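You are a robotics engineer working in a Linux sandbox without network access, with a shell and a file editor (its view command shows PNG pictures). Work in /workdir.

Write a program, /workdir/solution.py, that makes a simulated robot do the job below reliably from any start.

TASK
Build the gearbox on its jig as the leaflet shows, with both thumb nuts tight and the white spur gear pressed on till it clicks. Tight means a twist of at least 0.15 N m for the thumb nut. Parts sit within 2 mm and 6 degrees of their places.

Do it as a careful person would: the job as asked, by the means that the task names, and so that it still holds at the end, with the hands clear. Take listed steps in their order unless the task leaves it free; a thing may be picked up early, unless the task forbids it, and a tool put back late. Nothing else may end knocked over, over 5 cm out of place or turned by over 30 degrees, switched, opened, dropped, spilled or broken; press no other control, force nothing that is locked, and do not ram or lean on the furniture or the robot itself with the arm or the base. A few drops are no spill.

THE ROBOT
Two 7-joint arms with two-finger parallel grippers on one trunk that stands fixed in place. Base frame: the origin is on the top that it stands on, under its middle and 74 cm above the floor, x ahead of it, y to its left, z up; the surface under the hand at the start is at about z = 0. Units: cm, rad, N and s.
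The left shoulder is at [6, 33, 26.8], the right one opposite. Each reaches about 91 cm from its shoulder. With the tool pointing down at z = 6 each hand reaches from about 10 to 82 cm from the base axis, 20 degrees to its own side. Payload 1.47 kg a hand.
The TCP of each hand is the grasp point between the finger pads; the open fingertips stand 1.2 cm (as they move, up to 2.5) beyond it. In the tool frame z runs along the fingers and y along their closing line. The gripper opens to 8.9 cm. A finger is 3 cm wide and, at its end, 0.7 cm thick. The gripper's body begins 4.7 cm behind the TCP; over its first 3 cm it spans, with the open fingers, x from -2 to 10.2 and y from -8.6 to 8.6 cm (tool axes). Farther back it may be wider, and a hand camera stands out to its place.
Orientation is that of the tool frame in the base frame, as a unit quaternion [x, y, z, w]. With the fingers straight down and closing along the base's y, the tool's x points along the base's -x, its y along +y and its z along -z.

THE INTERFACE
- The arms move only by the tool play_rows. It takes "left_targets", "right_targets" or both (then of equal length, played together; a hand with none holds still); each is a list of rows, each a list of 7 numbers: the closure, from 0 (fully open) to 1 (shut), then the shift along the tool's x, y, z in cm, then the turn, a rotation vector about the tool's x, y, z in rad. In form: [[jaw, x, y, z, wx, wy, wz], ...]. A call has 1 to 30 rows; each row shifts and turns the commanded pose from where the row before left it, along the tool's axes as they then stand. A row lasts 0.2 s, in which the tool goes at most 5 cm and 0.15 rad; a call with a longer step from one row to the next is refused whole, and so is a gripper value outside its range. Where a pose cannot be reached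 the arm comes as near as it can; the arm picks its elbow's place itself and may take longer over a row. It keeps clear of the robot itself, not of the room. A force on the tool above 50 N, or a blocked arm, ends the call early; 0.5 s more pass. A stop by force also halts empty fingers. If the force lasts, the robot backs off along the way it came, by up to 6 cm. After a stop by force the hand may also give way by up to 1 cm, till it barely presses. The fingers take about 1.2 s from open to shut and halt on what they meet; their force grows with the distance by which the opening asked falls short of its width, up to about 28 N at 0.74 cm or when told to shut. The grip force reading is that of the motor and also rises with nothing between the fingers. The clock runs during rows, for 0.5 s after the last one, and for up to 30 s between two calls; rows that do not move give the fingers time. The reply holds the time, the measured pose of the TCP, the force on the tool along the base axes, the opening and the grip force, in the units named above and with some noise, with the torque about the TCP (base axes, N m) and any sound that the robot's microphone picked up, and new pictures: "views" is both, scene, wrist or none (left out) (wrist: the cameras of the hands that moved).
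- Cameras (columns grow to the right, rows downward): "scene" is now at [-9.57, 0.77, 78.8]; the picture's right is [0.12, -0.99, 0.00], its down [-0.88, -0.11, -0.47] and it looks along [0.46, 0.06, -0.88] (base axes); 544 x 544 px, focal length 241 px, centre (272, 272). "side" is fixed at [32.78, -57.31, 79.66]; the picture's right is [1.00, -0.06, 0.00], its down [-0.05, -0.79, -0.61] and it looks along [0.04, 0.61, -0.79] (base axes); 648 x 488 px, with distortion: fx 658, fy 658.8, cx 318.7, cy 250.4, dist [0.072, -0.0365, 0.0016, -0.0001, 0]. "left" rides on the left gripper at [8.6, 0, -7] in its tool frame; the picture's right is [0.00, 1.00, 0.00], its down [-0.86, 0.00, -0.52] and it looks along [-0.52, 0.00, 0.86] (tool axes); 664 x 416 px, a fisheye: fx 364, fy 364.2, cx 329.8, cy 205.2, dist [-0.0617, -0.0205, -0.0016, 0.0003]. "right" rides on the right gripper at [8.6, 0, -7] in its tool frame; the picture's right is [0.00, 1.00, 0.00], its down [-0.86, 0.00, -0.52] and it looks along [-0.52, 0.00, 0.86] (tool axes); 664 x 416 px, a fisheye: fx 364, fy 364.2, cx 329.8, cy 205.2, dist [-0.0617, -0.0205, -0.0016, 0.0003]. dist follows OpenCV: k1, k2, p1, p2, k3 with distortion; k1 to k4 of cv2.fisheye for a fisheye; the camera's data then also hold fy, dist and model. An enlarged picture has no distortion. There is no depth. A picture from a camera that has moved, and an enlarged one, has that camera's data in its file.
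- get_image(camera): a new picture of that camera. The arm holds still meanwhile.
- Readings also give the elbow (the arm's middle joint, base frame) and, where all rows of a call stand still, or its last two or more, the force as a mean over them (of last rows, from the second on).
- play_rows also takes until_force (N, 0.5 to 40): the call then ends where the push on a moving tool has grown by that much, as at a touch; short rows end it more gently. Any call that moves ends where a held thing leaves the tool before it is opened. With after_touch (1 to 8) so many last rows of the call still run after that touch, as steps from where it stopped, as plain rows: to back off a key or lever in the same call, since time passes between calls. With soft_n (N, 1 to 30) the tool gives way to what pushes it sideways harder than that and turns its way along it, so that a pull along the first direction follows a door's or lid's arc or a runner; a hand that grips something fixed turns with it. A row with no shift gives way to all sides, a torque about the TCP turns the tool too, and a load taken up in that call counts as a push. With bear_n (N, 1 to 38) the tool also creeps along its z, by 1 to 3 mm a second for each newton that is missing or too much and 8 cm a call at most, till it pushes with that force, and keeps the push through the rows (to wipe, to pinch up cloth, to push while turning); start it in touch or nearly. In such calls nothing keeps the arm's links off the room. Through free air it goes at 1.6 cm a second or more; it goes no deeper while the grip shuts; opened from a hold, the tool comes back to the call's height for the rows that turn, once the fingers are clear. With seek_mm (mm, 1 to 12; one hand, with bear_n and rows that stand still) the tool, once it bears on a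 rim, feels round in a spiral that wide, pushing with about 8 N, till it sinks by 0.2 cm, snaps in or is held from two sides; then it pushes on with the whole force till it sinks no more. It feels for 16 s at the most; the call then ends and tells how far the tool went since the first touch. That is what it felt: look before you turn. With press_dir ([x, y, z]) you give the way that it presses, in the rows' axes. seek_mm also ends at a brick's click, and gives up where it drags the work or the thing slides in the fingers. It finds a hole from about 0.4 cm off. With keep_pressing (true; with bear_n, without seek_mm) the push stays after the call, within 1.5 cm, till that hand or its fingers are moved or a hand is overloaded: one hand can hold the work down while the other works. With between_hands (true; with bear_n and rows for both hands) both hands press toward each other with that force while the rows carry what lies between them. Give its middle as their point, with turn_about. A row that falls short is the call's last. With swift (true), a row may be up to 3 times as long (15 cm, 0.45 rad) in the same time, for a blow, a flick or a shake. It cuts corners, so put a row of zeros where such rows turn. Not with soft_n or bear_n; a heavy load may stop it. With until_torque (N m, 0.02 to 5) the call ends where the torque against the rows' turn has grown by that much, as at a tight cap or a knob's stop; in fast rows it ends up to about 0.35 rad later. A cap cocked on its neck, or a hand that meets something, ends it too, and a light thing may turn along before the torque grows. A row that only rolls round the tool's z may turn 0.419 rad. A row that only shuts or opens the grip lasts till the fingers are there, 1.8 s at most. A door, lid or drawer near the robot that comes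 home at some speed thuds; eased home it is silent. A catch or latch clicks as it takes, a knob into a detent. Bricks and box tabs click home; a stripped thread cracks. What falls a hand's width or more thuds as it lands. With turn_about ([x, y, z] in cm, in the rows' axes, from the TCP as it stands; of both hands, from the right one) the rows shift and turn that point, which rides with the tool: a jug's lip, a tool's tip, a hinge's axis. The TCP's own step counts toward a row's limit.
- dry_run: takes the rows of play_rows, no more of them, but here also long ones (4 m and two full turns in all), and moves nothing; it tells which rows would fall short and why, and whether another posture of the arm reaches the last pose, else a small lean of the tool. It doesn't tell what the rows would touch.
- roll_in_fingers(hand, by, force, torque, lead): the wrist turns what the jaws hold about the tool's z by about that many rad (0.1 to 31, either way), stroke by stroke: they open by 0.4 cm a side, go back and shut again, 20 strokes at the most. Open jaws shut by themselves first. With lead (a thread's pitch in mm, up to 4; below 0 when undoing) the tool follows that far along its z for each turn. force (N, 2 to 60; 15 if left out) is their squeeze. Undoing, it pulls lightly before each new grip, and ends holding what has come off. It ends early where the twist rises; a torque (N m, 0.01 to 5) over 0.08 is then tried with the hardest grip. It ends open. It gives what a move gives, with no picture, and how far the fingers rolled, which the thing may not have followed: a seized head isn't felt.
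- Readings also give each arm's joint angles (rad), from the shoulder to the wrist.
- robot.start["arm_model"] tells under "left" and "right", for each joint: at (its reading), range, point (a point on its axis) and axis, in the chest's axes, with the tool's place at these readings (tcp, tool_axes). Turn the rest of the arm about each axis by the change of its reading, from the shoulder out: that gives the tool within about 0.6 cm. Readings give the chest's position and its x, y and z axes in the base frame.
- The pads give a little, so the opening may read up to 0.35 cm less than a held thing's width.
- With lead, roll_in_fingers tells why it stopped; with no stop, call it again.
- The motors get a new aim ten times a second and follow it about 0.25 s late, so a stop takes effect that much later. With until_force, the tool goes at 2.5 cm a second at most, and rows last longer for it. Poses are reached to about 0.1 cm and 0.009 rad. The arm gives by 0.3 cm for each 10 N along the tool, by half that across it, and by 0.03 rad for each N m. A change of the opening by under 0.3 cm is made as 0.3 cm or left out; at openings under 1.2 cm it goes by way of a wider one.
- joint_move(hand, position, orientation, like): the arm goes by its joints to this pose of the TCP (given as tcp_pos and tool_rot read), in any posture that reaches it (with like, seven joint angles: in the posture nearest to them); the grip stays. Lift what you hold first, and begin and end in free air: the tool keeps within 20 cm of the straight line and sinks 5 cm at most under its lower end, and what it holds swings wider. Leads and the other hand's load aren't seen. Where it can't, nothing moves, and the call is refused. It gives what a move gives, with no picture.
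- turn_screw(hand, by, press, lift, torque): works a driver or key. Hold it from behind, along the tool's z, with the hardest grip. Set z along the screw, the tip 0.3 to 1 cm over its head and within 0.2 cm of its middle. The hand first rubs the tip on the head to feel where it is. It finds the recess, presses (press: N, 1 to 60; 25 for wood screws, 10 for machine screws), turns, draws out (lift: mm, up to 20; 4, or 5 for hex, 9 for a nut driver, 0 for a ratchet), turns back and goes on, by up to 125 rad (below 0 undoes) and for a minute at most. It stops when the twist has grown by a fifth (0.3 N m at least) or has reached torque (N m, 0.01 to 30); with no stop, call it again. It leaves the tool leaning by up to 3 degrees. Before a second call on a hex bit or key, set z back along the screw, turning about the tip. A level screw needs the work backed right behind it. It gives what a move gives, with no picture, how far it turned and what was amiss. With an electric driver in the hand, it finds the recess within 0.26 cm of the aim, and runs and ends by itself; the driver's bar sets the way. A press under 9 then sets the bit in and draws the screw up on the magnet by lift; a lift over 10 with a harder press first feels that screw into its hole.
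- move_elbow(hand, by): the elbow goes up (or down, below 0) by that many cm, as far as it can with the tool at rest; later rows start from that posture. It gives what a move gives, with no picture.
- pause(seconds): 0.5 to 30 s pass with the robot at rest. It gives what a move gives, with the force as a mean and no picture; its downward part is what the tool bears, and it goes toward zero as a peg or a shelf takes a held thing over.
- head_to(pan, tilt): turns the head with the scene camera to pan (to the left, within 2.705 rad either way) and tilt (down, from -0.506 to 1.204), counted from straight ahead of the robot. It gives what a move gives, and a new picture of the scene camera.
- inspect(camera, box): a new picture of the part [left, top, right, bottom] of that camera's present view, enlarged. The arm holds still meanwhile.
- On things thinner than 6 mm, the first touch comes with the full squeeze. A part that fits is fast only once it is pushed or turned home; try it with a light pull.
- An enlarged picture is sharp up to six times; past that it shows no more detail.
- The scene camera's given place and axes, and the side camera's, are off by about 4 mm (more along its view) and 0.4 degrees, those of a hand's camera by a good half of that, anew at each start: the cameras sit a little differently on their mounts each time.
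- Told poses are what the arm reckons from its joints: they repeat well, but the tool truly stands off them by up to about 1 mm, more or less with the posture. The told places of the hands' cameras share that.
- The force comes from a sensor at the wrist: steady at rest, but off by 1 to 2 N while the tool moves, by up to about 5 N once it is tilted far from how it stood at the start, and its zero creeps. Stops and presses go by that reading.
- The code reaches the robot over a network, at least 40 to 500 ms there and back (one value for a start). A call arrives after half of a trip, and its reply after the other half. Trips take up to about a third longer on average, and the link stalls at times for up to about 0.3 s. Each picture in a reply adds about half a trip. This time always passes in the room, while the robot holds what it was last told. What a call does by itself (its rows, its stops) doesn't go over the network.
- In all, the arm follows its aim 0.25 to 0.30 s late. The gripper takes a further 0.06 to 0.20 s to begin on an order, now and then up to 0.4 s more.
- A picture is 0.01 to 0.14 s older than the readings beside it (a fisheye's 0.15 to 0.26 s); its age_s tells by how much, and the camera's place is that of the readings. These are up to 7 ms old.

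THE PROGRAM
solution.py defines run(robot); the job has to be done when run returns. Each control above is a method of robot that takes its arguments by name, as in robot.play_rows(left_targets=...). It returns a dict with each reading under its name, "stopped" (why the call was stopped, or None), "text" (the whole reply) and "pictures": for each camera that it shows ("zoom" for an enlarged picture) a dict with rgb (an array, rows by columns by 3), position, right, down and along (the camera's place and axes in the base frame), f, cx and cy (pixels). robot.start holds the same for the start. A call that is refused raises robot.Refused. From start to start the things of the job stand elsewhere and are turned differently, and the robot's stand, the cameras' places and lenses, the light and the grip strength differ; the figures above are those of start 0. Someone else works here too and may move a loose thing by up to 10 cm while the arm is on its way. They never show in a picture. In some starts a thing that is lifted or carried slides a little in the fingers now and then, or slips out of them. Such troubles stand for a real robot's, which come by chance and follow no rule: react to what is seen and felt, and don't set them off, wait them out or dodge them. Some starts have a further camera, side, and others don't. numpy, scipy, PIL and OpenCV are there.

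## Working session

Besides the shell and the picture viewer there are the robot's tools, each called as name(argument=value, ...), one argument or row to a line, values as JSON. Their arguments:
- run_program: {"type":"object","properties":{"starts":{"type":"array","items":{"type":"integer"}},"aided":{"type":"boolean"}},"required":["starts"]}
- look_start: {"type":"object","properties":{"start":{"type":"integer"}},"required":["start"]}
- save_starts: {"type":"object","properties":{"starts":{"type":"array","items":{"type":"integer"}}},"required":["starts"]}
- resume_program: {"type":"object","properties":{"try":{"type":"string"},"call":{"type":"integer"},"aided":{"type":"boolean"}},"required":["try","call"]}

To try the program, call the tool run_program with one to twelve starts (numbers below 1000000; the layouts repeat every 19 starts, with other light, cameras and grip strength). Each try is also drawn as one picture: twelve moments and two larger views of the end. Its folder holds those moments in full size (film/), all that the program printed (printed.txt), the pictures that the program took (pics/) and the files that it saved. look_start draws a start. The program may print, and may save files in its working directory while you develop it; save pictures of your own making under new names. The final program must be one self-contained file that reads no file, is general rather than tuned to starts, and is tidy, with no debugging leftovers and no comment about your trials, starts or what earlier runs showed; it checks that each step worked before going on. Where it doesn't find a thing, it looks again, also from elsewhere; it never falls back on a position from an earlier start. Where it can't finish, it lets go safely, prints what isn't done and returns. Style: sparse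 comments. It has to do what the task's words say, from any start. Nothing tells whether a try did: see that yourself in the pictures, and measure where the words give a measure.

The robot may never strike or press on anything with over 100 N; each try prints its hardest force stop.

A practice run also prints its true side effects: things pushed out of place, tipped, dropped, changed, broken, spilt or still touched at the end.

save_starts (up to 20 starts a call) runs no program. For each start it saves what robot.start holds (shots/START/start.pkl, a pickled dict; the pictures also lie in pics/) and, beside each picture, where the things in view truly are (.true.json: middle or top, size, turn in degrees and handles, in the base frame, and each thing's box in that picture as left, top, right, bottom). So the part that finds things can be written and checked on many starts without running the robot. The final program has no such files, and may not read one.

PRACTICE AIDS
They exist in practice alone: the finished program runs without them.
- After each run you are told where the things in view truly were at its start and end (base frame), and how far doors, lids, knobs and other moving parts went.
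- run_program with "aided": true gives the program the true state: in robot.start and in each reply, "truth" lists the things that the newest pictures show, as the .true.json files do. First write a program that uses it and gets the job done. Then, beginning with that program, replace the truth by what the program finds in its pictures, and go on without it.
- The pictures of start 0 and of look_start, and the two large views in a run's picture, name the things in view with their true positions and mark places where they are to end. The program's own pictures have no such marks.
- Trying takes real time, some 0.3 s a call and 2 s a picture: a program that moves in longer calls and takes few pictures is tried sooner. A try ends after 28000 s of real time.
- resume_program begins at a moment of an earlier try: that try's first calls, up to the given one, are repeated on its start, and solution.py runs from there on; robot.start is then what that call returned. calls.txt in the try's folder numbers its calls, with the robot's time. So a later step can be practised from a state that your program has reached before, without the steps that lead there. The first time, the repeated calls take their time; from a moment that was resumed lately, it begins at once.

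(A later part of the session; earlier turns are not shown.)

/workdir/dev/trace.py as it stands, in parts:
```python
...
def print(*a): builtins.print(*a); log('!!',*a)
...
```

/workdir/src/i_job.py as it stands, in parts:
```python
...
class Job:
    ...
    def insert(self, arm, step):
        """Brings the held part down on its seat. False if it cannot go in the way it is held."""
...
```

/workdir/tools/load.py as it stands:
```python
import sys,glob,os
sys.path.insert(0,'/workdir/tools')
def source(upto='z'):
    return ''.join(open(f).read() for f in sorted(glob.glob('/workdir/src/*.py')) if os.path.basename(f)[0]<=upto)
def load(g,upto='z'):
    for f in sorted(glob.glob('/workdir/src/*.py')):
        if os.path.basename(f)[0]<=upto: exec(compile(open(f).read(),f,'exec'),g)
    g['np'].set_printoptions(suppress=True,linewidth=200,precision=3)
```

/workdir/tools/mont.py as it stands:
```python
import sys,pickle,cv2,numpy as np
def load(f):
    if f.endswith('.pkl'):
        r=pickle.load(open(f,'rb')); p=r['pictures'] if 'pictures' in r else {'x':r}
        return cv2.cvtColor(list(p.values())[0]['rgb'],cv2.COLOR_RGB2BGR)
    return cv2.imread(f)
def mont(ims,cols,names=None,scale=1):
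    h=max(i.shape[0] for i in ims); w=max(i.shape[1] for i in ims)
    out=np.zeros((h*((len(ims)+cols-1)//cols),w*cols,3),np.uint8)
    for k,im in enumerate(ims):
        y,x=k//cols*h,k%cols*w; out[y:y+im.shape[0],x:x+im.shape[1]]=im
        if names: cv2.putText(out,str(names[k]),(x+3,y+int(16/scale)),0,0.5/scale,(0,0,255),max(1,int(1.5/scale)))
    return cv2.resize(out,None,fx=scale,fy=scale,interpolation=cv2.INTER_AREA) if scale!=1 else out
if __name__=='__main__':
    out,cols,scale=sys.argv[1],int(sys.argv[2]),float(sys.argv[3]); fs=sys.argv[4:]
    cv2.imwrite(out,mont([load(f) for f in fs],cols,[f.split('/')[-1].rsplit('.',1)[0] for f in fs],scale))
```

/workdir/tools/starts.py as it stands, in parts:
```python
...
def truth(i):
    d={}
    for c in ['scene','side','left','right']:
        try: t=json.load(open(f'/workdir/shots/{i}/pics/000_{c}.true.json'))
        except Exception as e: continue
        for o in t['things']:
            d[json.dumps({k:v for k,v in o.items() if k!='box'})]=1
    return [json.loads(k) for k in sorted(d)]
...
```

```bash
cd /workdir && cat src/i_job.py; cat dev/dbg.py dev/trace.py tools/build.sh tools/lg
```

```text
# ---------------------------------------------------------------- the job

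STEPS = ([(BEARING, y, 2.4) for y in POCKETS]
         + [(OUTPUT, POCKETS[0], 2.5), (IDLER, POCKETS[1], 2.5), (INPUT, POCKETS[2], 2.5), (PLATE, 0.0, 5.4)]
         + [(BEARING, y, 5.8) for y in POCKETS] + [(NUT, y, 6.3) for y in POSTS] + [(SPUR, POCKETS[2], 6.6)])
NUT_TORQUE, NUT_LEAD = 0.2, 1.0


def describe(step):
    kind, y, z = step
    place = dict(zip(POCKETS + POSTS, ('output', 'idler', 'input', 'right', 'left')))[y]
    return '%s %s bearing' % ('lower' if z < 4 else 'upper', place) if kind is BEARING else (place + ' ') * (kind is NUT) + kind.name


class Job:
    def __init__(self, robot):
        self.robot, self.bench = robot, Bench()
        self.arms = [Arm(robot, side, self.bench) for side in ('left', 'right')]
        self.arms[0].other, self.arms[1].other = self.arms[::-1]
        self.arm = None
        self.scene_error = np.zeros(3)
        self.failed = []

    # ---- getting to know the bench

    def stow(self):
        """Lifts both arms out of the way without their going any farther out than they are."""
        middles, radii = (np.concatenate(v) for v in zip(*(a.kin.body(q, a.hand()) for a in self.arms for q in (a.q, a.parked))))
        ends = (middles + radii[:, None]).max(0) + 1.4
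        self.bench.room = [wall(ends * Y, -Y), wall(ends * X, -X), block([80, 0, 0], [55, 200, min(a.p[2] for a in self.arms) - 3.5])]
        for arm in sorted(self.arms, key=lambda a: -abs(a.p[1])):
            arm.park()
            arm.stowed = True

    def scene(self, box=None):
        reply = self.robot.get_image(camera='scene') if box is None else self.robot.inspect(camera='scene', box=box)
        view = View(next(iter(reply['pictures'].values())))
        view.eye += self.scene_error
        middles, radii = (np.concatenate(v) for v in zip(*(a.balls() for a in self.arms)))
        view.blockers = middles, radii - 0.5
        return view

    def find_jig(self):
        for pan in (None, 0.0, 0.6, -0.6):
            if pan is not None:
                self.robot.head_to(pan=pan, tilt=1.1)
            wide = self.scene()
            found = scout(JIG, overhead([wide], [0, -70], [75, 70], 4), MAST)
            if found and found[0].score > 0.62:
                jig = found[0].shifted(found[0].p[2] / (found[0].middle - wide.eye)[2] * (wide.eye - found[0].middle))
                self.bench.set_out(jig)
                self.find_leaflets(wide)
                return
        raise Trouble('the jig was not found')

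    def find_leaflets(self, wide):
        """The gearbox's leaflet stands behind the jig, and that of the next job to its right."""
        self.bench.leaflets = []
        for y in (0, -64):
            start = Thing(LEAFLET, self.bench.jig.p * [1, 1, 0] + [22, y, 0])
            leaflet = climb(start, [wide], [3, 7, 0, 0, 0, 0.08], [2.5, 2.5, 2, 1.5, 1.2, 1, 0.8, 0.6, 0.5, 0.5], tries=400)
            self.bench.leaflets += [leaflet.shifted(-X)] if leaflet.score > 0.4 else [start.shifted([-5, s, 0]) for s in (-10, 10)]

    def use(self, arm):
        """Makes an arm the working one. The first time, it learns its camera's place by turning it over the jig."""
        arm.other.park()
        self.arm = arm
        if arm.jig is not None:
            return arm
        jig, bench = self.bench.jig, self.bench
        arm.grip(FULL_OPENING)
        options = [(0.3 * k, jig.p + (12 + 4 * k) * Z + 3 * k * unit((jig.p - arm.kin.shoulder) * [1, 1, 0]), facing(a), ())
                   for k in range(3) for a in np.arange(8) * PI / 4]
        q = arm.choose(options, arm.hand())[1]
        if q is None:
            raise Trouble('the %s arm cannot get over the jig' % arm.side)
        views = []
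        for roll in np.array([-2.3, -0.77, 0.77, 2.3]) * (1 if arm.q[6] < 0 else -1):
            turned = np.r_[q[:6], roll]
            if arm.clearance(turned[None], arm.hand(), bench.solids())[0] > 0:
                arm.travel(turned)
                views.append(arm.look(jig.p + 2.9 * Z, 9.5))
        ways = [refine(jig.shifted(0, a * Z), views, NOTHING, [0.5, 0.5, 0, 0, 0, 0.03]) for a in (0, PI)]
        jig = settle(max(ways, key=lambda t: t.score), views, [1, 1, 0, 0.003, 0.003, 0.1],
                     reaches=(0.4, 0.25, 0.15, 0.1, 0.07, 0.05, 0.04, 0.04), calibrate=arm)
        if jig.score < 0.25:
            raise Trouble('the %s camera does not make out the jig' % arm.side)
        arm.jig = jig
        if arm.other.jig is None:
            bench.jig = jig
        return arm

    def survey(self, any_way_up=True):
        """Looks the whole work area over with the head camera, in enlarged pieces."""
        bench = self.bench
        for arm in self.arms:
            arm.park()
        wide = self.scene()
        self.find_leaflets(wide)
        low, high = bench.spots.min(0), bench.spots.max(0)
        size, views = (high - low) / 3, [wide]
        for i, j in np.ndindex(3, 3):
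            corners = low + size * (np.array([[0, 0, 0], [0, 1, 0], [1, 0, 0], [1, 1, 0]]) + [i, j, 0])
            uv = wide.project(corners)
            box = np.r_[np.clip(uv.min(0) - 3, 0, wide.size - 40), np.clip(uv.max(0) + 3, 40, wide.size)]
            views.append(self.scene([int(b) for b in box]))
        seen = refine(bench.jig, [overhead(views, bench.jig.p - 16, bench.jig.p + 16, 16)], NOTHING, [0.5, 0.5, 0, 0, 0, 0])
        if not bench.built:
            self.scene_error += bench.jig.p - seen.p
            for view in views:
                view.eye += bench.jig.p - seen.p
        bench.unseen[:] = True
        bench.absorb(overhead(views, low, high, 16), any_way_up)

    def by_nearness(self, point):
        return sorted(self.arms, key=lambda a: abs(norm((a.kin.shoulder - point)[:2]) - 40) + 12 * (a is not self.arm))

    def view_of(self, point, half, reach=19.0, arms=None, unlike=()):
        """A picture of a place by a hand camera, or None if neither can be brought there."""
        for arm in arms or self.by_nearness(point):
            if arm.vantage(point, reach, unlike)[1] is not None:
                self.use(arm).travel(arm.vantage(point, reach, unlike)[1])
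                return arm.look(point, half)
        return None

    def glance(self, point, any_way_up=True):
        view = self.view_of(point, 15, 29)
        if view is not None:
            self.bench.absorb(overhead([view], point - 17, point + 17, 16), any_way_up)

    def sweep(self, kinds, any_way_up=True):
        """Looks with the hand cameras where the head camera did not see, as long as one of the kinds is missing."""
        bench = self.bench
        while bench.unseen.any() and set(kinds) & set(bench.missing()):
            spots = bench.spots[bench.unseen]
            likely = np.exp(-norm(spots - bench.jig.p) / 15)
            point = spots[((norm(spots[:, None] - spots) < 9) @ likely).argmax()]
            self.glance(point, any_way_up)
            bench.unseen &= norm(bench.spots - point) > 4.5

    def find(self, kind):
        """A lead to a loose part, looked for ever more thoroughly."""
        bench = self.bench

        def uncover():
            for spur in bench.leads[SPUR][:kind is not SPUR]:
                self.set_aside(spur)
                self.survey()

        def everywhere():
            bench.unseen[:] = True
            self.sweep([kind])

        for search in (None, self.survey, lambda: self.sweep([kind]), uncover, everywhere):
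            if search:
                search()
            leads = [t for t in bench.leads[kind] if t.score > SURELY[kind]]
            if leads:
                return max(leads, key=lambda t: min(t.score, SURELY[kind] + 0.25) - 0.002 * norm(t.p - bench.jig.p))
            if search == self.survey and kind not in (NUT, BEARING):
                for lead in bench.leads[kind][:2]:
                    thing = self.examine(lead)
                    if thing:
                        return thing
        for lead in bench.leads[kind][:6]:
            thing = self.examine(lead)
            if thing:
                return thing
        raise Trouble('no loose %s was found' % kind.name)

    def examine(self, lead, arms=None):
        """The part as a hand camera finds it near a lead, or None."""
        bench, kind = self.bench, lead.kind
        eyes = []
        for _ in range(2):
            view = self.view_of(lead.middle, kind.size + 2.3, 19 if kind.round else 23, arms, eyes)
            if view is None:
                break
            eyes.append(view.eye)
            cover = np.r_[MAST, solids_of([bench.jig] + bench.built)]
            thing = locate(kind, [view], lead.middle, 2.2, (0, bench.support(lead.middle, 3)), cover)
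            if thing.score > CLOSE[kind] and all(t.kind is not kind or norm(t.middle - thing.middle) > 1 for t in bench.built):
                bench.forget(lead)
                self.last_view = view
                return bench.remember(thing)
            if thing.score < CLOSE[kind] - 0.15:
                break
        bench.forget(lead)
        if lead.score < SURELY[kind] + 0.1:
            bench.mistaken.append(lead)
        return None

    # ---- taking parts

    def seat(self, arm, step):
        kind, y, z = step
        jig = arm.jig or self.bench.jig
        return Thing(kind, jig.p + jig.R @ [0, y, z], jig.R)

    def best_grasp(self, thing, step, seen_from=None):
        """The arm to take a part with, its posture above it and the grasp."""
        best = np.inf, None, None, None
        for arm in self.by_nearness(thing.middle):
            extra = 0.7 * (arm is not self.arm) + 0.5 * (arm.jig is None)
            if extra + 0.8 < best[0]:
                seat = step and self.seat(arm, step)
                cost, q, grasp = plan_grasp(arm, thing, seat, self.failed, seen_from)
                if q is not None and grasp.direct:
                    cost += 0.5 * min(plan_seating(arm, thing.relative(grasp.p, grasp.R), 0, seat, q)[0], 8)
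                if cost + extra < best[0]:
                    best = cost + extra, arm, q, grasp
        return best[1:]

    def take(self, lead, step):
        """Picks up the part at a lead and lifts it into free air."""
        bench, kind = self.bench, lead.kind
        thing = self.examine(lead, [a for a in self.best_grasp(lead, step)[:1] if a])
        if thing is None:
            self.glance(lead.middle)
            raise Trouble('the %s is not where it was' % kind.name)
        for other in bench.lying_on(thing) if step else ():
            self.set_aside(other)
            return self.take(thing, step)
        views = [self.last_view]
        for _ in range(3):
            arm, q, grasp = self.best_grasp(thing, step, views[0].eye if len(views) == 1 else None)
            if arm is None:
                raise Stuck(thing)
            self.use(arm).grip(grasp.opening)
            arm.travel(q)
            views.append(arm.look(thing.middle, kind.size + 1.5))
            cover = np.r_[MAST, solids_of([bench.jig] + bench.built)]
            seen = sharpen(thing, [views[0], views[-1]], cover)
            if seen.score < CLOSE[kind] - 0.08:
                raise Trouble('the %s is no longer there' % kind.name)
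            swing = rot(np.cross(thing.axis, seen.axis)) if kind.round else seen.R @ thing.R.T
            grasp = Grasp(grasp.hold, grasp.opening, grasp.direct, seen.middle + swing @ (grasp.p - thing.middle), swing @ grasp.R)
            if kind.round and tilt_of(thing.axis) + tilt_of(seen.axis) < 0.12:
                grasp = Grasp(grasp.hold, grasp.opening, grasp.direct, grasp.p, arm.aim_R)
            bench.forget(thing)
            thing = bench.remember(seen)
            if norm(rotvec(swing)) < 0.25 and grasp.room(kind, bench.clutter(thing.middle, kind.size + 14, thing)) > -0.05:
                return self.close_on(arm, thing, grasp)
        raise Trouble('no steady view of the %s' % kind.name)

    def close_on(self, arm, thing, grasp):
        kind, high, high_R = thing.kind, arm.aim.copy(), arm.aim_R.copy()
        radius, height, _ = HOLDS[kind][grasp.hold]
        rows = arm.rows_to([(grasp.near, 0.5), (grasp.p, 0.15)], grasp.R)
        touched = arm.play(rows, until_force=4.5)['stopped']
        if not touched or norm(arm.p - grasp.p) < 0.15:
            arm.grip(0)
            if abs(arm.opening - 2 * radius + 0.1) < 0.3:
                arm.held, arm.hold = centred(thing.relative(arm.p, arm.R), height), grasp.hold
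                self.bench.forget(thing)
                out = thing.axis if tilt_of(thing.axis) < 0.8 and kind is INPUT else Z
                rows = arm.rows_to([(arm.aim + out, 0.2), (arm.aim + out + 2 * Z, 0.5)], arm.aim_R)
                if not arm.play(rows, until_force=12)['stopped']:
                    arm.line(above(arm, arm.hand(), arm.aim, arm.aim_R), step=1.5)
                    return arm
                arm.line(grasp.p, step=0.3, until_force=5)
                arm.held = None
            arm.grip(grasp.opening)
        self.failed.append(grasp)
        arm.line(grasp.near, step=1)
        arm.line(high, high_R)
        self.glance(thing.middle)
        raise Trouble('the grasp of the %s failed' % kind.name)

    def check_hold(self, arm, half=None):
        """Sees how the part sits in the fingers. Returns the picture."""
        thing = arm.held.carried(arm.p, arm.R)
        view = arm.look(thing.middle, half or thing.kind.size + 1)
        for wide in (1, 3):
            spread = np.array([0.15 * wide, 0.02, 0.15 * wide, 0.02, 0.08 * wide, 0.02])
            seen = refine(thing, [view], NOTHING, spread, arm.R)
            seen = rated(settle(seen, [view], spread * 1.5, NOTHING, arm.R), view, NOTHING)
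            if seen.score > 0.55:
                break
        if seen.score > 0.35:
            arm.held = seen.relative(arm.p, arm.R)
        return view

    def put_down(self, arm):
        """Sets the held part on a bare place, as nearly upright as the grasp allows."""
        self.check_hold(arm)
        held, hand = arm.held, arm.hand()
        _, p, R = settings(held, arm.hold) or (0, (held.kind.depth(arm.R @ held.R) * Z - arm.R @ held.middle), arm.R)
        turns = rot(np.arange(12)[:, None] * PI / 6 * Z)
        options = []
        for n, spot in enumerate(self.bench.free_spots(arm.p)):
            clutter = self.bench.clutter(spot, 25)
            for low, axes in zip(spot + turns @ p, turns @ R):
                if spare(hand, low + 0.5 * Z, axes, clutter) > 0.3:
                    options.append((0.1 * n, above(arm, hand, low, axes), axes, [(low, axes)]))
        _, q, option = arm.choose(options, hand)
        if q is None:
            raise Trouble('no place to put the %s down' % held.kind.name)
        arm.travel(q)
        (low, R), high = option[3][0], option[1]
        arm.play(arm.rows_to([(low + 1.2 * Z, 0.5), (low - 0.4 * Z, 0.1)], R), until_force=3)
        self.bench.remember(held.carried(arm.p, arm.R))
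        arm.release()
        arm.line(arm.aim - 2.5 * R[:, 2], step=0.7)
        arm.line(above(arm, arm.hand(), arm.aim, R))

    def set_aside(self, lead):
        self.put_down(self.take(lead, None))

    # ---- putting parts in

    def assembly(self, arm, view):
        """Fits the gearbox as built so far to a picture, to make up for how the arm stands."""
        parts = [Thing(JIG, np.zeros(3))] + [Thing(kind, [0, y, z]) for kind, y, z in STEPS[:len(self.bench.built)]]
        edges = [np.c_[t.kind.edges[:, :3] + t.p, t.kind.edges[:, 3:]] for t in parts if t.kind in (JIG, PLATE, BEARING)]
        whole = Thing(Kind('gearbox', [t.solids() for t in parts], edges, [JIG.paint], []), arm.jig.p, arm.jig.R)
        cover = solids_of([arm.held.carried(arm.p, arm.R)] if arm.held else [])
        seen = settle(whole, [view], [0.06, 0.06, 0.02, 0, 0, 0.003], cover, reaches=(0.12, 0.08, 0.05))
        return Thing(JIG, seen.p, seen.R) if seen.score > 0.3 else arm.jig

    def line_up(self, arm, step, offset):
        """The tool pose that puts the held part on its seat, from a picture of both."""
        kind, y, z = step
        view = self.check_hold(arm, kind.size + (2.5 if kind.round else 0.5))
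        jig = self.assembly(arm, view)
        now = arm.R @ arm.held.R
        if kind.round:
            R = frame(jig.axis, now[:, 0]) @ arm.held.R.T
        else:
            R = frame(jig.axis, jig.R[:, 0] * np.sign(now[:, 0] @ jig.R[:, 0])) @ arm.held.R.T
        return jig.p + jig.R @ [offset[0], y + offset[1], z] - R @ arm.held.p, R

    def insert(self, arm, step):
        """Brings the held part down on its seat. False if it cannot go in the way it is held."""
        kind, y, z = step
        clear = max(ENTRY[kind], (7.7 if y > 0 else 6.7) - z if kind is BEARING and z > 4 else 0)
        for n, offset in enumerate(0.12 * np.array([[0, 0], [0, 0], [1, 0], [-1, 0], [0, 1], [0, -1], [1, 1], [-1, -1]])):
            if n == 0:
                self.check_hold(arm)
                _, q, option = plan_seating(arm, arm.held, arm.hold, self.seat(arm, step))
                if q is None:
                    return False
                arm.travel(q)
                p, R = option[3][0]
                high = option[1]
            if n == 0 and high[2] > p[2] + clear + 1.5:
                arm.line(p + (clear + 1.2) * Z, R, step=0.5, until_force=5)
            p, R = self.line_up(arm, step, offset)
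            if spare(hand_balls(arm.opening), p + (LET_GO[kind] + 0.12) * Z, R, self.bench.solids()) < 0 or \
                    kind is SPUR and tilt_of(-R[:, 2]) > 0.2:
                arm.line(high, step=1)
                return False
            arm.line(p + (clear + 0.6) * Z, R, step=0.4, until_force=5)
            arm.line(p - 0.15 * Z, R, step=0.1, until_force=3.5)
            enough = p[2] + LET_GO[kind] + (0.13 if kind is BEARING else 0.22)
            if arm.p[2] > enough:
                arm.jiggle(arm.held, 0.12 if kind.round else 0.01)
            if arm.p[2] < enough:
                return True
            arm.line(p + (clear + 1.2) * Z, R, step=0.4)
        arm.line(high, step=1)
        return False

    def press_bearing(self, arm, step):
        """Pushes a released bearing home with the fingertips, one each side of its bore."""
        seat = self.seat(arm, step).p
        R = frame(-Z, arm.R[:, 0])
        top = seat + (BEARING.height + fingertip(1.2)) * Z
        arm.line(arm.aim + 1.5 * Z, step=0.7)
        arm.line(top + 1.0 * Z, R, step=0.5, until_force=5)
        arm.grip(1.25)
        arm.line(top - 0.3 * Z, step=0.1, until_force=5)
        if arm.p[2] > top[2] + 0.12:
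            arm.bear(14)
        return arm.p[2] < top[2] + 0.14

    def press_spur(self, arm):
        for force in (20, 28, 36):
            if any(word in arm.bear(force)['text'].partition('heard')[2] for word in ('snap', 'click')):
                return True
        return False

    def tighten(self, arm, step):
        """Runs a released nut down its stud and tightens it."""
        seat, hand = self.seat(arm, step).p, hand_balls(3.0)
        low = seat + (fingertip(2) + 0.85) * Z
        arm.grip(3.0)
        arm.line(above(arm, hand, arm.aim, arm.aim_R), step=1)
        options = [(0, above(arm, hand, low, facing(a)), facing(a), [(low, facing(a + turn)) for turn in (0, 0.8, 0, -0.8)])
                   for a in np.arange(12) * PI / 6]
        _, q, option = arm.choose(options, hand)
        if q is None:
            raise Trouble('no room to turn the nut')
        arm.travel(q)
        jig = self.assembly(arm, arm.look(seat, 6))
        low = jig.p + jig.R @ [0, step[1], low[2] - seat[2] + step[2]]
        if arm.line(low, step=0.25, until_force=4.5)['stopped']:
            return False
        for _ in range(6):
            reply = arm.roll(25, NUT_TORQUE, NUT_LEAD)
            if reply['stopped']:
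                return 'torque asked' in reply['stopped'] and arm.p[2] < low[2] - 0.35
        return False

    def in_place(self, arm, step):
        """Looks whether a part sits on its seat."""
        kind, y, z = step
        view = arm.look(self.seat(arm, step).middle, kind.size + (2.5 if kind.round else 0.5))
        jig = self.assembly(arm, view)
        seat, cover = Thing(kind, jig.p + jig.R @ [0, y, z], jig.R), solids_of([jig] + self.bench.built)
        seen = refine(seat, [view], cover, [0.05, 0.05, 0.1] + [0.04 if kind.round else 0.01] * 3)
        seen = rated(settle(seen, [view], [0.04, 0.04, 0.3, 0.1, 0.1, 0.1], cover), view, cover)
        return seen.score > 0.4 and norm(seen.p - seat.p) < 0.25 and seen.axis @ seat.axis > np.cos(0.1)

    def mount(self, step):
        kind = step[0]
        arm = self.take(self.find(kind), step)
        if not self.insert(arm, step):
            self.put_down(arm)
            raise Trouble('the %s had to be set down' % kind.name)
        done = kind is not SPUR or self.press_spur(arm)
        arm.release()
        if kind is BEARING:
            done = self.press_bearing(arm, step)
        if kind is NUT:
            done = self.tighten(arm, step)
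        arm.line(arm.aim + 1.5 * Z, step=0.5)
        arm.line(above(arm, arm.hand(), arm.aim, arm.aim_R, 12.5 - arm.aim[2] + 3 * (step[2] > 4)))
        if not (self.in_place(arm, step) and done):
            raise Trouble('the %s is not in its place' % kind.name)
        self.bench.built.append(self.seat(arm, step))

    def recover(self):
        """Empties the hands and brings them into free air."""
        for arm in self.arms:
            if arm.held is not None and arm.opening > 0.3:
                arm.line(above(arm, arm.hand(), arm.aim, arm.aim_R), step=1)
                self.put_down(arm)
            arm.held = None
            arm.line(above(arm, arm.hand(), arm.aim, arm.aim_R), step=1)

    def build(self):
        self.stow()
        self.find_jig()
        self.use(self.by_nearness(self.bench.jig.p)[0])
        self.survey(any_way_up=False)
        self.sweep([PLATE, BEARING], any_way_up=False)
        for step in STEPS:
            for attempt in range(7):
                try:
                    self.mount(step)
                    break
                except (Trouble, self.robot.Refused) as trouble:
                    print('%s: %s' % (describe(step), trouble))
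                    self.recover()
            else:
                raise Trouble('gave up on the ' + describe(step))


def run(robot):
    job = Job(robot)
    try:
        job.build()
    except (Trouble, robot.Refused) as trouble:
        print('Stopped: %s. Not done: %s.' % (trouble, ', '.join(describe(s) for s in STEPS[len(job.bench.built):])))
    try:
        job.recover()
        for arm in job.arms:
            arm.park()
    except (Trouble, robot.Refused) as trouble:
        print('The arms stay where they are: %s.' % trouble)

# ---- development only
import builtins, pickle, time, traceback
np.set_printoptions(suppress=True, linewidth=200, precision=2)
_log = open('log.txt', 'w')
def log(*a): builtins.print(*a, file=_log, flush=True)
def extra(r):
    return [l[:150] for l in r['text'].split('\n') if not l.startswith(('time','left_','right_','chest','head pan')) and 'joints allow' not in l]
class Spy:
    def __init__(s, robot): s.robot=robot; s.start=robot.start; s.Refused=robot.Refused; s.n=0; s.last=robot.start; s.truth=robot.start.get('truth',[]); s.tag=''
    def __getattr__(s, name):
        def call(**k):
            t=time.time()
            try: r=getattr(s.robot,name)(**k)
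            except s.Refused as e:
                log('   REFUSED',name,str(e)[:200],np.round(k.get('like',0),2)); raise
            s.n+=1
            if 'truth' in r and r['truth']: s.truth=r['truth']
            if 'time' in r and 'right_tcp_pos' in r: s.last=r
            if name in('inspect','get_image'):
                pic=dict(list(r['pictures'].values())[0]); pic['rgb']=cv2.imencode('.png',pic['rgb'])[1]
                pickle.dump(dict(pic=pic,cam=k['camera'],last={a:b for a,b in s.last.items() if a not in('pictures','arm_model')},truth=r.get('truth'),tag=s.tag),open('p%04d.pkl'%s.n,'wb'))
                log('   [%d] pic'%s.n,k['camera'],s.tag)
            elif name=='joint_move':
                q=np.array(r[k['hand']+'_joint angles']); log('   [%d] t%.0f jm'%(s.n,r['time']),k['hand'][0],np.array(k['position']),q,*(['OFF',np.array(k['like'])] if np.abs(q-k['like']).max()>0.05 else []),*extra(r))
            elif name!='dry_run':
                h='left' if 'left_targets' in k or k.get('hand')=='left' else 'right'
                log('   [%d] t%.0f'%(s.n,r['time']),name[:5],h[0],np.array(r[h+'_tcp_pos']),'f',np.array(r[h+'_contact_force']),'w',r[h+'_grip_width'],{a:b for a,b in k.items() if 'targets' not in a and a!='hand'} or '',*[e.replace('the force on the tool changed by as much as was asked; the commanded pose now lies on the row','force')[:110] for e in extra(r)])
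            return r
        return call

# ---- tracing, development only
def _t(t): return '%s%s t%.0f s%.2f'%(t.kind.name[:5],np.round(t.middle,2),np.degrees(tilt_of(t.axis)),t.score) if isinstance(t,Thing) else str(t)
def _wrap(owner,name,show,pre=None):
    f=owner[name] if isinstance(owner,dict) else getattr(owner,name)
    def g(*a,**k):
        t0=time.time()
        if pre: SPY.tag=pre(*a,**k); log('> '+SPY.tag)
        r=f(*a,**k); s=show and show(r,*a,**k)
        if s: log(' %s: %s (%.1fs)'%(name,s,time.time()-t0))
        return r
    owner.__setitem__(name,g) if isinstance(owner,dict) else setattr(owner,name,g)
def _true(t):
    T=[o for o in SPY.truth if t.kind.name in o['name'] and 'board' not in o['name']]
    if not T: return ''
    o=min(T,key=lambda o:norm(o['centre']-t.middle)); return ' TRUE d%s t%s'%(np.round(t.middle-o['centre'],2),o['tilt'])
def _save(view,things):
    pickle.dump([(t.kind.name,t.p,t.R,t.score) for t in things]+[(view.eye,view.axes,view.blockers)],open('f%04d_%d.pkl'%(SPY.n,len(SPY.__dict__.setdefault('fits',[]))),'wb')); SPY.fits.append(0)
G_=globals()
_wrap(G_,'locate',lambda r,k,v,*a:_save(v[-1],[r]) or _t(r)+_true(r))
_wrap(G_,'sharpen',lambda r,t,v,c:len(v)>1 and (_save(v[-1],[r]) or _t(r)+_true(r)))
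_wrap(G_,'plan_grasp',lambda r,a,t,*x,**k:'%s %.2f '%(a.side,r[0])+('hold %d open %.1f direct %d pitch %.2f tilt %.2f'%(r[2].hold,r[2].opening,r[2].direct,np.arccos(np.clip(-r[2].R[:,2]@t.axis,-1,1)),tilt_of(-r[2].R[:,2])) if r[2] else ''))
_wrap(Bench,'absorb',lambda r,b,v,*a:' '.join('%s[%s]'%(k.name[:5],' '.join('%.0f,%.0f,%.1f:%.2f'%(*t.middle,t.score) for t in L[:b.wanted(k)+1])) for k,L in b.leads.items())+' unseen %d'%b.unseen.sum())
_wrap(Job,'find_jig',lambda r,j:_t(j.bench.jig)+str([_t(l) for l in j.bench.leaflets]))
_wrap(Job,'use',lambda r,j,a:not a.__dict__.get('told') and (a.__dict__.update(told=1) or '%s %s %s mount %s'%(a.side,np.round(a.jig.p,3),np.round(rotvec(a.jig.R)*100,2),np.round(a.mount*[1,1,1,100,100,100],2))+str(np.round(a.jig.shares,2))))
_wrap(Job,'survey',lambda r,j,**k:'err %s'%j.scene_error,lambda *a,**k:'survey')
_wrap(Job,'glance',None,lambda j,p,*a,**k:'glance %s'%p)
_wrap(Job,'mount',lambda *a:'DONE',lambda j,s:'MOUNT '+describe(s))
_wrap(Job,'take',None,lambda j,l,s:'take '+_t(l))
_wrap(Job,'close_on',None,lambda j,a,t,g:'close %s'%g.p)
_wrap(Job,'put_down',None,lambda j,a:'put_down')
_wrap(Job,'insert',lambda r,*a:str(r),lambda j,a,s:'insert '+s[0].name)
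_wrap(Job,'check_hold',lambda v,j,a,*x:_save(v,[a.held.carried(a.p,a.R)]) or 'in tool %s axis %s s%.2f'%(a.held.p,np.round(a.held.axis,3),a.held.score)+_true(a.held.carried(a.p,a.R)))
_wrap(Job,'assembly',lambda r,j,a,v:'d %s yaw %.4f'%(r.p-a.jig.p,rotvec(r.R@a.jig.R.T)[2]))
_wrap(Job,'line_up',lambda r,*a:'goal %s'%r[0])
_wrap(Job,'in_place',lambda r,*a:str(r)+' '+_t(G_['_rated'])+_true(G_['_rated']),lambda j,a,s:'in_place '+s[0].name)
_wrap(G_,'rated',lambda r,*a:G_.update(_rated=r))
_wrap(Job,'recover',None,lambda j:'recover')
for n_ in('press_bearing','press_spur','tighten'): _wrap(Job,n_,lambda r,*a:str(r))
_run=run
def print(*a): builtins.print(*a); log('!!',*a)
def run(robot):
    global SPY
    SPY=Spy(robot); t0=time.time()
    try: _run(SPY)
    except BaseException: log(traceback.format_exc()); builtins.print(traceback.format_exc()[-400:])
    log('real %.0f'%(time.time()-t0))
#!/bin/bash
# build.sh [final | extra files]
cd /workdir
if [ "$1" = final ]; then cat src/*.py > solution.py; else cat src/*.py dev/dbg.py dev/trace.py "$@" > solution.py; fi
python3 -m pyflakes solution.py 2>/dev/null | head; python3 -c "
import time; t=time.time(); s=open('/workdir/solution.py').read().replace(\"open('log.txt', 'w')\",'None'); exec(s); print('ok',len(s.split(chr(10))),'lines %.1fs'%(time.time()-t))"
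#!/bin/bash
# lg run [from to] : log lines, compact
f=$(ls -d /workdir/runs/$1 | tail -1)/log.txt
sed -n "${2:-1},${3:-\$}p" $f | sed -E "s/ +/ /g; s/\[ /[/g; s/ \]/]/g; s/(jm [lr] \[[^]]*\]) \[[^]]*\]/\1/; s/'until_force': /uf/; s/'press_dir': \[[^]]*\]//; s/'turn_about': \[[^]]*\]//; s/stopped: //" | cut -c1-${W:-210}
```

```bash
cd /workdir && wc -l runs/014_start0/log.txt && tools/lg 014_start0 1 | grep -v "pic \| t[0-9]* \(play_\|jm\)" | cut -c1-200 | head -150
```

```text
423 runs/014_start0/log.txt
 find_jig: jig[30.04 6.7 3.75] t0 s1.09['leafl[53.57 15.38 11.] t0 s0.81', 'leafl[52.76 -57.96 11.] t0 s0.71'] (9.5s)
 use: left [29.53 6.01 0.] [-0.01 -0.01 0.08] mount [0.13 -0.05 0.01 -0.47 0.51 0.02][0.69 0.68 0.7 0.66] (26.4s)
> survey
 absorb: gear [31,-17,0.6:1.27] beari[25,23,0.6:1.35] top p[45,2,0.5:1.46] idler[37,-4,2.1:1.09] outpu[20,3,2.1:0.95] spur [40,-19,1.0:1.07 0,-33,2.3:0.63] beari[21,19,1.6:1.37 26,20,1.6:1.37 20,24,1.
 survey: err [-0.49 -0.68 -0.] (33.4s)
> MOUNT lower output bearing
> take beari[25.5 20.21 1.61] t3 s1.37
 plan_grasp: left 1.94 hold 0 open 3.6 direct 1 pitch 0.00 tilt 0.05 (2.0s)
 plan_grasp: right 1.50 hold 0 open 3.6 direct 1 pitch 0.00 tilt 0.05 (1.5s)
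 locate: beari[25.6 20.18 1.76] t0 s0.88 TRUE d[0.1 -0.02 0.06] t0 (0.6s)
 plan_grasp: left 1.22 hold 0 open 3.6 direct 1 pitch 0.00 tilt 0.00 (1.2s)
 sharpen: beari[25.53 20.2 1.65] t1 s0.87 TRUE d[0.03 -0. -0.05] t0 (0.5s)
> close [25.54 20.16 4.11]
> insert bearing
 check_hold: in tool [0.01 -0.02 2.68] axis [0.01 -0. -1.] s0.75 TRUE d[0.02 0.01 0.05] t0 (2.4s)
 insert: False (2.4s)
> put_down
 check_hold: in tool [0. -0.02 2.69] axis [0.01 -0.01 -1.] s0.76 TRUE d[0.02 0.02 0.03] t0 (2.4s)
!! lower output bearing: the bearing had to be set down
> recover
> MOUNT lower output bearing
> take beari[30.18 21.38 1.59] t2 s1.34
 plan_grasp: left 0.93 hold 0 open 3.6 direct 1 pitch 0.00 tilt 0.04 (0.7s)
 locate: beari[30.23 21.28 1.71] t0 s0.89 TRUE d[0.03 -0.02 0.01] t0 (0.7s)
 plan_grasp: left 0.88 hold 0 open 3.6 direct 1 pitch 0.00 tilt 0.01 (0.6s)
 sharpen: beari[30.16 21.35 1.6] t1 s0.80 TRUE d[-0.04 0.05 -0.1] t0 (0.3s)
> close [30.22 21.34 4.06]
> insert bearing
 check_hold: in tool [-0.02 -0.02 2.66] axis [0.01 -0.01 -1.] s0.73 TRUE d[0.01 0.02 0.02] t0 (1.9s)
 insert: False (1.9s)
> put_down
 check_hold: in tool [-0.02 -0.02 2.66] axis [0.01 -0.01 -1.] s0.73 TRUE d[0.11 0.02 0.02] t0 (2.2s)
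!! lower output bearing: the bearing had to be set down
> recover
> MOUNT lower output bearing
> take beari[20.83 19.06 1.59] t2 s1.37
 plan_grasp: left 2.05 hold 0 open 3.6 direct 1 pitch 0.20 tilt 0.17 (1.9s)
 plan_grasp: right 1.49 hold 0 open 3.6 direct 1 pitch 0.00 tilt 0.04 (2.2s)
 locate: beari[20.94 19.02 1.82] t1 s0.88 TRUE d[0.14 -0.08 0.12] t0 (0.6s)
 plan_grasp: left 1.69 hold 0 open 3.6 direct 1 pitch 0.20 tilt 0.19 (2.0s)
 sharpen: beari[20.89 19.04 1.65] t0 s0.87 TRUE d[0.09 -0.06 -0.05] t0 (0.5s)
> close [20.75 19.31 4.23]
> insert bearing
 check_hold: in tool [0.83 -0.03 2.77] axis [-0.17 0.02 -0.98] s0.73 TRUE d[0. 0.01 0.04] t0 (2.0s)
 insert: False (2.0s)
> put_down
 check_hold: in tool [0.83 -0.03 2.76] axis [-0.17 0.02 -0.98] s0.73 TRUE d[0.01 0. 0.04] t0 (2.3s)
!! lower output bearing: the bearing had to be set down
> recover
> MOUNT lower output bearing
> take beari[14.02 12.75 0.36] t0 s2.00
 plan_grasp: left 1.40 hold 0 open 3.6 direct 1 pitch 0.20 tilt 0.20 (1.6s)
 locate: beari[14.04 12.68 0.43] t1 s0.88 TRUE d[0.04 -0.12 0.03] t0 (0.6s)
 plan_grasp: left 1.36 hold 0 open 3.6 direct 1 pitch 0.00 tilt 0.01 (1.0s)
 sharpen: beari[14.01 12.71 0.38] t1 s0.89 TRUE d[0.01 -0.09 -0.02] t0 (0.3s)
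> close [13.99 12.67 2.85]
> insert bearing
 check_hold: in tool [-0.03 -0.02 2.78] axis [0.01 0. -1.] s0.76 TRUE d[0. -0.08 -0.] t0 (1.9s)
 check_hold: in tool [-0.05 -0.01 2.78] axis [0.02 0. -1.] s0.85 TRUE d[0.03 -0.05 -0.07] t1 (2.1s)
 assembly: d [0.02 -0.02 -0.01] yaw 0.0002 (0.0s)
 line_up: goal [29.54 2.4 5.17] (2.1s)
 insert: True (16.1s)
 press_bearing: True (6.6s)
> in_place bearing
 assembly: d [0.01 -0.04 0.01] yaw -0.0007 (0.1s)
 in_place: True beari[29.55 2.32 2.88] t1 s0.92 TRUE d[0.05 -0.08 0.08] t0 (2.2s)
 mount: DONE (54.4s)
> MOUNT lower idler bearing
> take beari[24.37 24.86 1.6] t2 s1.34
 plan_grasp: left 2.04 hold 0 open 3.6 direct 1 pitch 0.20 tilt 0.17 (1.7s)
 plan_grasp: right 1.57 hold 0 open 3.6 direct 1 pitch 0.00 tilt 0.04 (2.0s)
 locate: beari[24.46 24.81 1.76] t0 s0.89 TRUE d[0.06 -0.09 0.06] t0 (0.8s)
 plan_grasp: left 1.69 hold 0 open 3.6 direct 1 pitch 0.20 tilt 0.20 (2.6s)
 sharpen: beari[24.4 24.87 1.64] t1 s0.87 TRUE d[0. -0.03 -0.06] t0 (0.5s)
> close [24.11 24.87 4.22]
> insert bearing
 check_hold: in tool [0.92 -0.02 2.77] axis [-0.19 -0. -0.98] s0.74 TRUE d[-0.01 -0. 0.02] t0 (1.9s)
 insert: False (1.9s)
> put_down
 check_hold: in tool [0.92 -0.01 2.76] axis [-0.19 -0. -0.98] s0.74 TRUE d[-0. -0. 0.03] t0 (2.1s)
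!! lower idler bearing: the bearing had to be set down
> recover
> MOUNT lower idler bearing
> take beari[14.06 12.74 0.35] t0 s2.00
 plan_grasp: left 1.36 hold 0 open 3.6 direct 1 pitch 0.20 tilt 0.20 (1.6s)
 locate: beari[14.02 12.68 0.45] t0 s0.87 TRUE d[0.02 -0.12 0.05] t0 (0.8s)
 plan_grasp: left 1.37 hold 0 open 3.6 direct 1 pitch 0.00 tilt 0.01 (1.1s)
 sharpen: beari[14. 12.69 0.41] t1 s0.89 TRUE d[-0. -0.11 0.01] t0 (0.4s)
> close [13.98 12.66 2.88]
> insert bearing
 check_hold: in tool [-0.01 -0.02 2.8] axis [0.01 0. -1.] s0.76 TRUE d[0. 0.01 -0.01] t0 (2.0s)
 check_hold: in tool [-0.01 -0.02 2.79] axis [0.02 0.01 -1.] s0.85 TRUE d[0.08 -0.07 0.05] t1 (2.1s)
 assembly: d [0.03 -0. 0.] yaw -0.0006 (0.0s)
 line_up: goal [29.57 6.05 5.19] (2.1s)
 insert: True (18.4s)
 press_bearing: True (6.5s)
> in_place bearing
 assembly: d [0. -0.01 0.01] yaw 0.0007 (0.1s)
 in_place: True beari[29.52 5.94 2.87] t0 s0.93 TRUE d[0.02 -0.06 0.07] t0 (1.9s)
 mount: DONE (59.4s)
> MOUNT lower input bearing
> take beari[29.02 26.05 1.61] t3 s1.32
 plan_grasp: left 1.36 hold 0 open 3.6 direct 1 pitch 0.00 tilt 0.05 (1.3s)
 locate: beari[29.07 26.01 1.63] t1 s0.88 TRUE d[0.07 0.01 -0.07] t0 (0.8s)
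 plan_grasp: left 1.13 hold 0 open 3.6 direct 1 pitch 0.00 tilt 0.02 (1.5s)
 sharpen: beari[29.05 25.96 1.63] t1 s0.88 TRUE d[0.05 -0.04 -0.07] t0 (0.5s)
> close [29.04 25.92 4.1]
> insert bearing
 check_hold: in tool [-0.11 -0.03 2.77] axis [0.01 0.01 -1.] s0.76 TRUE d[-0. -0.02 -0.03] t0 (1.9s)
 check_hold: in tool [-0.1 -0.02 2.76] axis [0.01 0.01 -1.] s0.85 TRUE d[-0.01 -0.06 0.05] t1 (2.0s)
 assembly: d [0.01 -0.01 0.01] yaw -0.0002 (0.0s)
 line_up: goal [29.51 9.53 5.17] (2.0s)
 insert: True (23.5s)
 press_bearing: True (7.1s)
> in_place bearing
 assembly: d [-0. -0.02 0.01] yaw 0.0008 (0.2s)
 in_place: True beari[29.52 9.51 2.86] t0 s0.93 TRUE d[0.02 -0.09 0.06] t0 (1.7s)
 mount: DONE (61.8s)
> MOUNT output gear
> take outpu[20.43 3.23 2.1] t0 s0.95
 plan_grasp: left 0.58 hold 0 open 2.2 direct 1 pitch 0.00 tilt 0.01 (0.3s)
 locate: outpu[20.4 3.26 2.04] t0 s0.81 TRUE d[0.1 -0.04 -0.06] t0 (1.0s)
 plan_grasp: left 0.58 hold 0 open 2.2 direct 1 pitch 0.00 tilt 0.01 (0.4s)
 sharpen: outpu[20.37 3.27 2.03] t0 s0.79 TRUE d[0.07 -0.03 -0.07] t0 (0.6s)
> close [20.37 3.29 5.53]
> insert output gear
 check_hold: in tool [-0.02 -0.03 5.58] axis [-0. 0.01 -1.] s0.71 TRUE d[0.05 0.05 -0.08] t0 (2.0s)
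 check_hold: in tool [0. -0.03 5.57] axis [-0. 0. -1.] s0.68 TRUE d[0.06 -0. -0.01] t0 (2.2s)
 assembly: d [0.03 0. 0.] yaw 0.0003 (0.0s)
 line_up: goal [29.56 2.4 8.07] (2.2s)
 insert: True (18.3s)
> in_place output gear
 assembly: d [0.01 -0.01 -0.] yaw 0.0006 (0.1s)
 in_place: True outpu[29.54 2.39 4.53] t0 s0.76 TRUE d[0.04 -0.01 -0.07] t0 (1.9s)
 mount: DONE (46.9s)
> MOUNT idler gear
> take idler[37.34 -3.62 2.11] t1 s1.09
 plan_grasp: left 0.71 hold 0 open 2.2 direct 1 pitch 0.00 tilt 0.02 (0.8s)
 locate: idler[37.27 -3.84 3.3] t19 s0.35 TRUE d[0.07 -0.14 1.2] t0 (1.2s)
 locate: idler[37.24 -3.66 2.18] t180 s0.69 TRUE d[0.04 0.04 0.08] t0 (1.2s)
 plan_grasp: left inf (1.0s)
 plan_grasp: right inf (0.8s)
!! idler gear: <<run_path>.Thing object at 0x7f39791748a0>
> recover
> MOUNT idler gear
> take idler[37.24 -3.66 2.18] t180 s2.00
 plan_grasp: left inf (1.0s)
 plan_grasp: right inf (1.0s)
 locate: idler[37.23 -3.66 2.2] t180 s0.69 TRUE d[0.03 0.04 0.1] t0 (1.1s)
 plan_grasp: left inf (0.8s)
```

```bash
cd /workdir && cat tools/off.py tools/pics.py tools/starts.py; python3 - <<'E'
import sys; sys.path.insert(0,'tools')
from starts import *
for o in truth(0): print(o)
E
```

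```text
import sys,os,time; sys.path.insert(0,'/workdir/tools')
from load import load; load(globals(),'f')
from pics import *
JIGS={0:(29.5,6),1:(24.5,31),2:(29.5,36),3:(19.5,1),4:(24.5,1),5:(29.5,-4),8:(29.5,-4),11:(24.5,-9),12:(29.5,-4),13:(29.5,-4),16:(19.5,1)}
class FakeArm:
    camera=Arm.camera
    def __init__(s): s.mount=np.zeros(6)
def mkview(d,arms):
    if d['cam']=='scene': v=View(d['pic'])
    else:
        a=arms.setdefault(d['cam'],FakeArm()); a.p=np.array(d['last'][d['cam']+'_tcp_pos']); v=View(d['pic'],a)
    v.d=d; return v
def draw(v,things,cover=NOTHING,crop=None,size=400,col=(255,0,255)):
    im=np.ascontiguousarray(v.rgb[...,::-1]); k=1; o=np.zeros(2)
    if crop:
        c=v.project(things[0].middle); h=crop*v.scale(things[0].middle); k=size/2/h; o=c-h
        im=cv2.warpAffine(im,np.array([[k,0,-o[0]*k],[0,k,-o[1]*k]]),(size,size),flags=cv2.INTER_CUBIC)
        im=np.clip(im*(200/max(np.percentile(im,97),1)),0,255).astype(np.uint8)
    for t in things:
        e,_,p=t.features(v,cover); P=e[:,:3]@t.R.T+t.p; T=e[:,3:6]@t.R.T
        for a,b in zip(v.project(P-0.035*T),v.project(P+0.035*T)):
            cv2.line(im,tuple(((a-o)*k*8).astype(int).tolist()),tuple(((b-o)*k*8).astype(int).tolist()),col,1,cv2.LINE_AA,3)
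    return im
def runs(pat): return [os.path.basename(r) for r in sorted(glob.glob('/workdir/runs/'+pat))]
def layout(run): return int(run.split('start')[1])%19
import pickle,glob,cv2,sys,numpy as np
sys.path.insert(0,'/workdir/tools')
from mont import mont
def getpic(f):
    d=pickle.load(open(f,'rb')); d['pic']['rgb']=cv2.imdecode(d['pic']['rgb'],1); d['file']=f; return d
def pics(run,tag=None,cam=None):
    out=[]
    for f in sorted(glob.glob('/workdir/runs/%s/p[0-9]*.pkl'%run)):
        d=pickle.load(open(f,'rb'))
        if (tag is None or tag in d['tag']) and (cam is None or d['cam'] in cam): out.append(getpic(f))
    return out
def bgr(d): return np.ascontiguousarray(d['pic']['rgb'][...,::-1])
def label(d): return d['file'].split('/')[-2][4:].replace('start','s')+' '+d['file'][-8:-4].lstrip('0')
if __name__=='__main__':
    cols,scale=int(sys.argv[1]),float(sys.argv[2]); D=[]
    for a in sys.argv[3:]:
        run,sel=a.split(':')
        D+=[getpic('/workdir/runs/%s/p%04d.pkl'%(run,int(n))) for n in sel.split(',')] if sel[0].isdigit() else pics(run,sel)
    cv2.imwrite('/workdir/view/a.png',mont([bgr(d) for d in D],cols,[label(d) for d in D],scale))
import json,glob,pickle
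def truth(i):
    d={}
    for c in ['scene','side','left','right']:
        try: t=json.load(open(f'/workdir/shots/{i}/pics/000_{c}.true.json'))
        except Exception as e: continue
        for o in t['things']:
            d[json.dumps({k:v for k,v in o.items() if k!='box'})]=1
    return [json.loads(k) for k in sorted(d)]
def start(i): return pickle.load(open(f'/workdir/shots/{i}/start.pkl','rb'))
{'name': 'bearing board', 'centre': [24.9, 22.5, 0.8], 'size': [8.4, 13.4, 1.6], 'yaw': -77.0, 'tilt': 0, 'foot_top_z': [0.0, 1.7]}
{'name': 'gear block', 'centre': [30.8, -17.2, 0.6], 'size': [13.2, 13.2, 1.2], 'yaw': -104.0, 'tilt': 0, 'foot_top_z': [0.0, 1.2]}
{'name': 'gearbox bearing', 'centre': [19.7, 23.8, 1.7], 'size': [2.2, 2.2, 0.7], 'yaw': -77.0, 'tilt': 0, 'foot_top_z': [1.3, 2.0]}
{'name': 'gearbox bearing', 'centre': [20.8, 19.1, 1.7], 'size': [2.2, 2.2, 0.7], 'yaw': -77.0, 'tilt': 0, 'foot_top_z': [1.3, 2.0]}
{'name': 'gearbox bearing', 'centre': [24.4, 24.9, 1.7], 'size': [2.2, 2.2, 0.7], 'yaw': -77.0, 'tilt': 0, 'foot_top_z': [1.3, 2.0]}
{'name': 'gearbox bearing', 'centre': [25.5, 20.2, 1.7], 'size': [2.2, 2.2, 0.7], 'yaw': -77.0, 'tilt': 0, 'foot_top_z': [1.3, 2.0]}
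{'name': 'gearbox bearing', 'centre': [29.0, 26.0, 1.7], 'size': [2.2, 2.2, 0.7], 'yaw': -77.0, 'tilt': 0, 'foot_top_z': [1.3, 2.0]}
{'name': 'gearbox bearing', 'centre': [30.2, 21.3, 1.7], 'size': [2.2, 2.2, 0.7], 'yaw': -77.0, 'tilt': 0, 'foot_top_z': [1.3, 2.0]}
{'name': 'gearbox leaflet', 'centre': [62.4, 14.7, 13.3], 'size': [42.0, 19.3, 26.5], 'yaw': -88.0, 'tilt': 0, 'foot_top_z': [0.0, 26.5]}
{'name': 'idler gear', 'centre': [37.2, -3.7, 2.1], 'size': [5.3, 5.4, 4.2], 'yaw': 74.0, 'tilt': 0, 'foot_top_z': [0.0, 4.2]}
{'name': 'input gear', 'centre': [37.4, 17.9, 2.6], 'size': [2.4, 2.3, 5.2], 'yaw': -68.0, 'tilt': 0, 'foot_top_z': [0.0, 5.2]}
{'name': 'output gear', 'centre': [20.3, 3.3, 2.1], 'size': [5.3, 5.4, 4.2], 'yaw': -2.0, 'tilt': 0, 'foot_top_z': [0.0, 4.2]}
{'name': 'spur gear', 'centre': [39.1, -19.0, 2.0], 'size': [4.7, 4.7, 1.6], 'yaw': 19.0, 'tilt': 0, 'foot_top_z': [1.2, 2.8]}
{'name': 'thumb nut', 'centre': [41.0, -20.5, 0.6], 'size': [2.0, 2.0, 1.2], 'yaw': -2.0, 'tilt': 0, 'foot_top_z': [0.0, 1.2]}
{'name': 'thumb nut', 'centre': [44.9, 17.2, 0.6], 'size': [2.0, 2.0, 1.2], 'yaw': -42.0, 'tilt': 0, 'foot_top_z': [0.0, 1.2]}
{'name': 'top plate', 'centre': [44.8, 1.7, 0.5], 'size': [17.6, 4.4, 0.9], 'yaw': -106.0, 'tilt': 0, 'foot_top_z': [0.0, 0.9]}
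```

```bash
cd /workdir && tools/lg 014_start0 1 | grep -n -A12 "MOUNT idler" | head -40; python3 tools/pics.py 3 0.8 "014_start0:take idler"; python3 -c "
import cv2; im=cv2.imread('/workdir/view/a.png'); print(im.shape); cv2.imwrite('/workdir/view/a.png', im[:im.shape[0]//3])"
```

```text
324:> MOUNT idler gear
325-> take idler[37.34 -3.62 2.11] t1 s1.09
326- plan_grasp: left 0.71 hold 0 open 2.2 direct 1 pitch 0.00 tilt 0.02 (0.8s)
327- [189] t378 jm l [37.34 -4.97 11.31]
328- [190] pic left take idler[37.34 -3.62 2.11] t1 s1.09
329- locate: idler[37.27 -3.84 3.3] t19 s0.35 TRUE d[0.07 -0.14 1.2] t0 (1.2s)
330- [191] t382 jm l [38.65 -3.97 11.31]
331- [192] pic left take idler[37.34 -3.62 2.11] t1 s1.09
332- locate: idler[37.24 -3.66 2.18] t180 s0.69 TRUE d[0.04 0.04 0.08] t0 (1.2s)
333- plan_grasp: left inf (1.0s)
334- plan_grasp: right inf (0.8s)
335-!! idler gear: <<run_path>.Thing object at 0x7f39791748a0>
336-> recover
--
339:> MOUNT idler gear
340-> take idler[37.24 -3.66 2.18] t180 s2.00
341- plan_grasp: left inf (1.0s)
342- plan_grasp: right inf (1.0s)
343- [195] t390 jm l [38.55 -4.01 11.38]
344- [196] pic left take idler[37.24 -3.66 2.18] t180 s2.00
345- locate: idler[37.23 -3.66 2.2] t180 s0.69 TRUE d[0.03 0.04 0.1] t0 (1.1s)
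346- plan_grasp: left inf (0.8s)
347- plan_grasp: right inf (0.8s)
348-!! idler gear: <<run_path>.Thing object at 0x7f3979177620>
349-> recover
350- [197] t394 play_ l [38.58 -4. 11.36] f [0.1 -0.1 0.3] w 1.72 
351- [198] t395 play_ r [17.68 -33. 66.1] f [-0.7 0.4 0.3] w 8.88 
352:> MOUNT idler gear
353-> take idler[37.23 -3.66 2.2] t180 s2.00
354- plan_grasp: left inf (1.2s)
355- plan_grasp: right inf (0.9s)
356- [199] t398 jm l [38.53 -4.01 11.4]
357- [200] pic left take idler[37.23 -3.66 2.2] t180 s2.00
358- locate: idler[37.23 -3.66 2.2] t180 s0.69 TRUE d[0.03 0.04 0.1] t0 (1.2s)
359- plan_grasp: left inf (1.3s)
360- plan_grasp: right inf (1.1s)
361-!! idler gear: <<run_path>.Thing object at 0x7f39791778c0>
362-> recover
363- [201] t403 play_ l [38.58 -4. 11.36] f [0.2 -0.2 0.2] w 1.72 
364- [202] t404 play_ r [17.68 -33. 66.1] f [-0.7 0.6 0.4] w 8.88 
(1594, 1594, 3)
```

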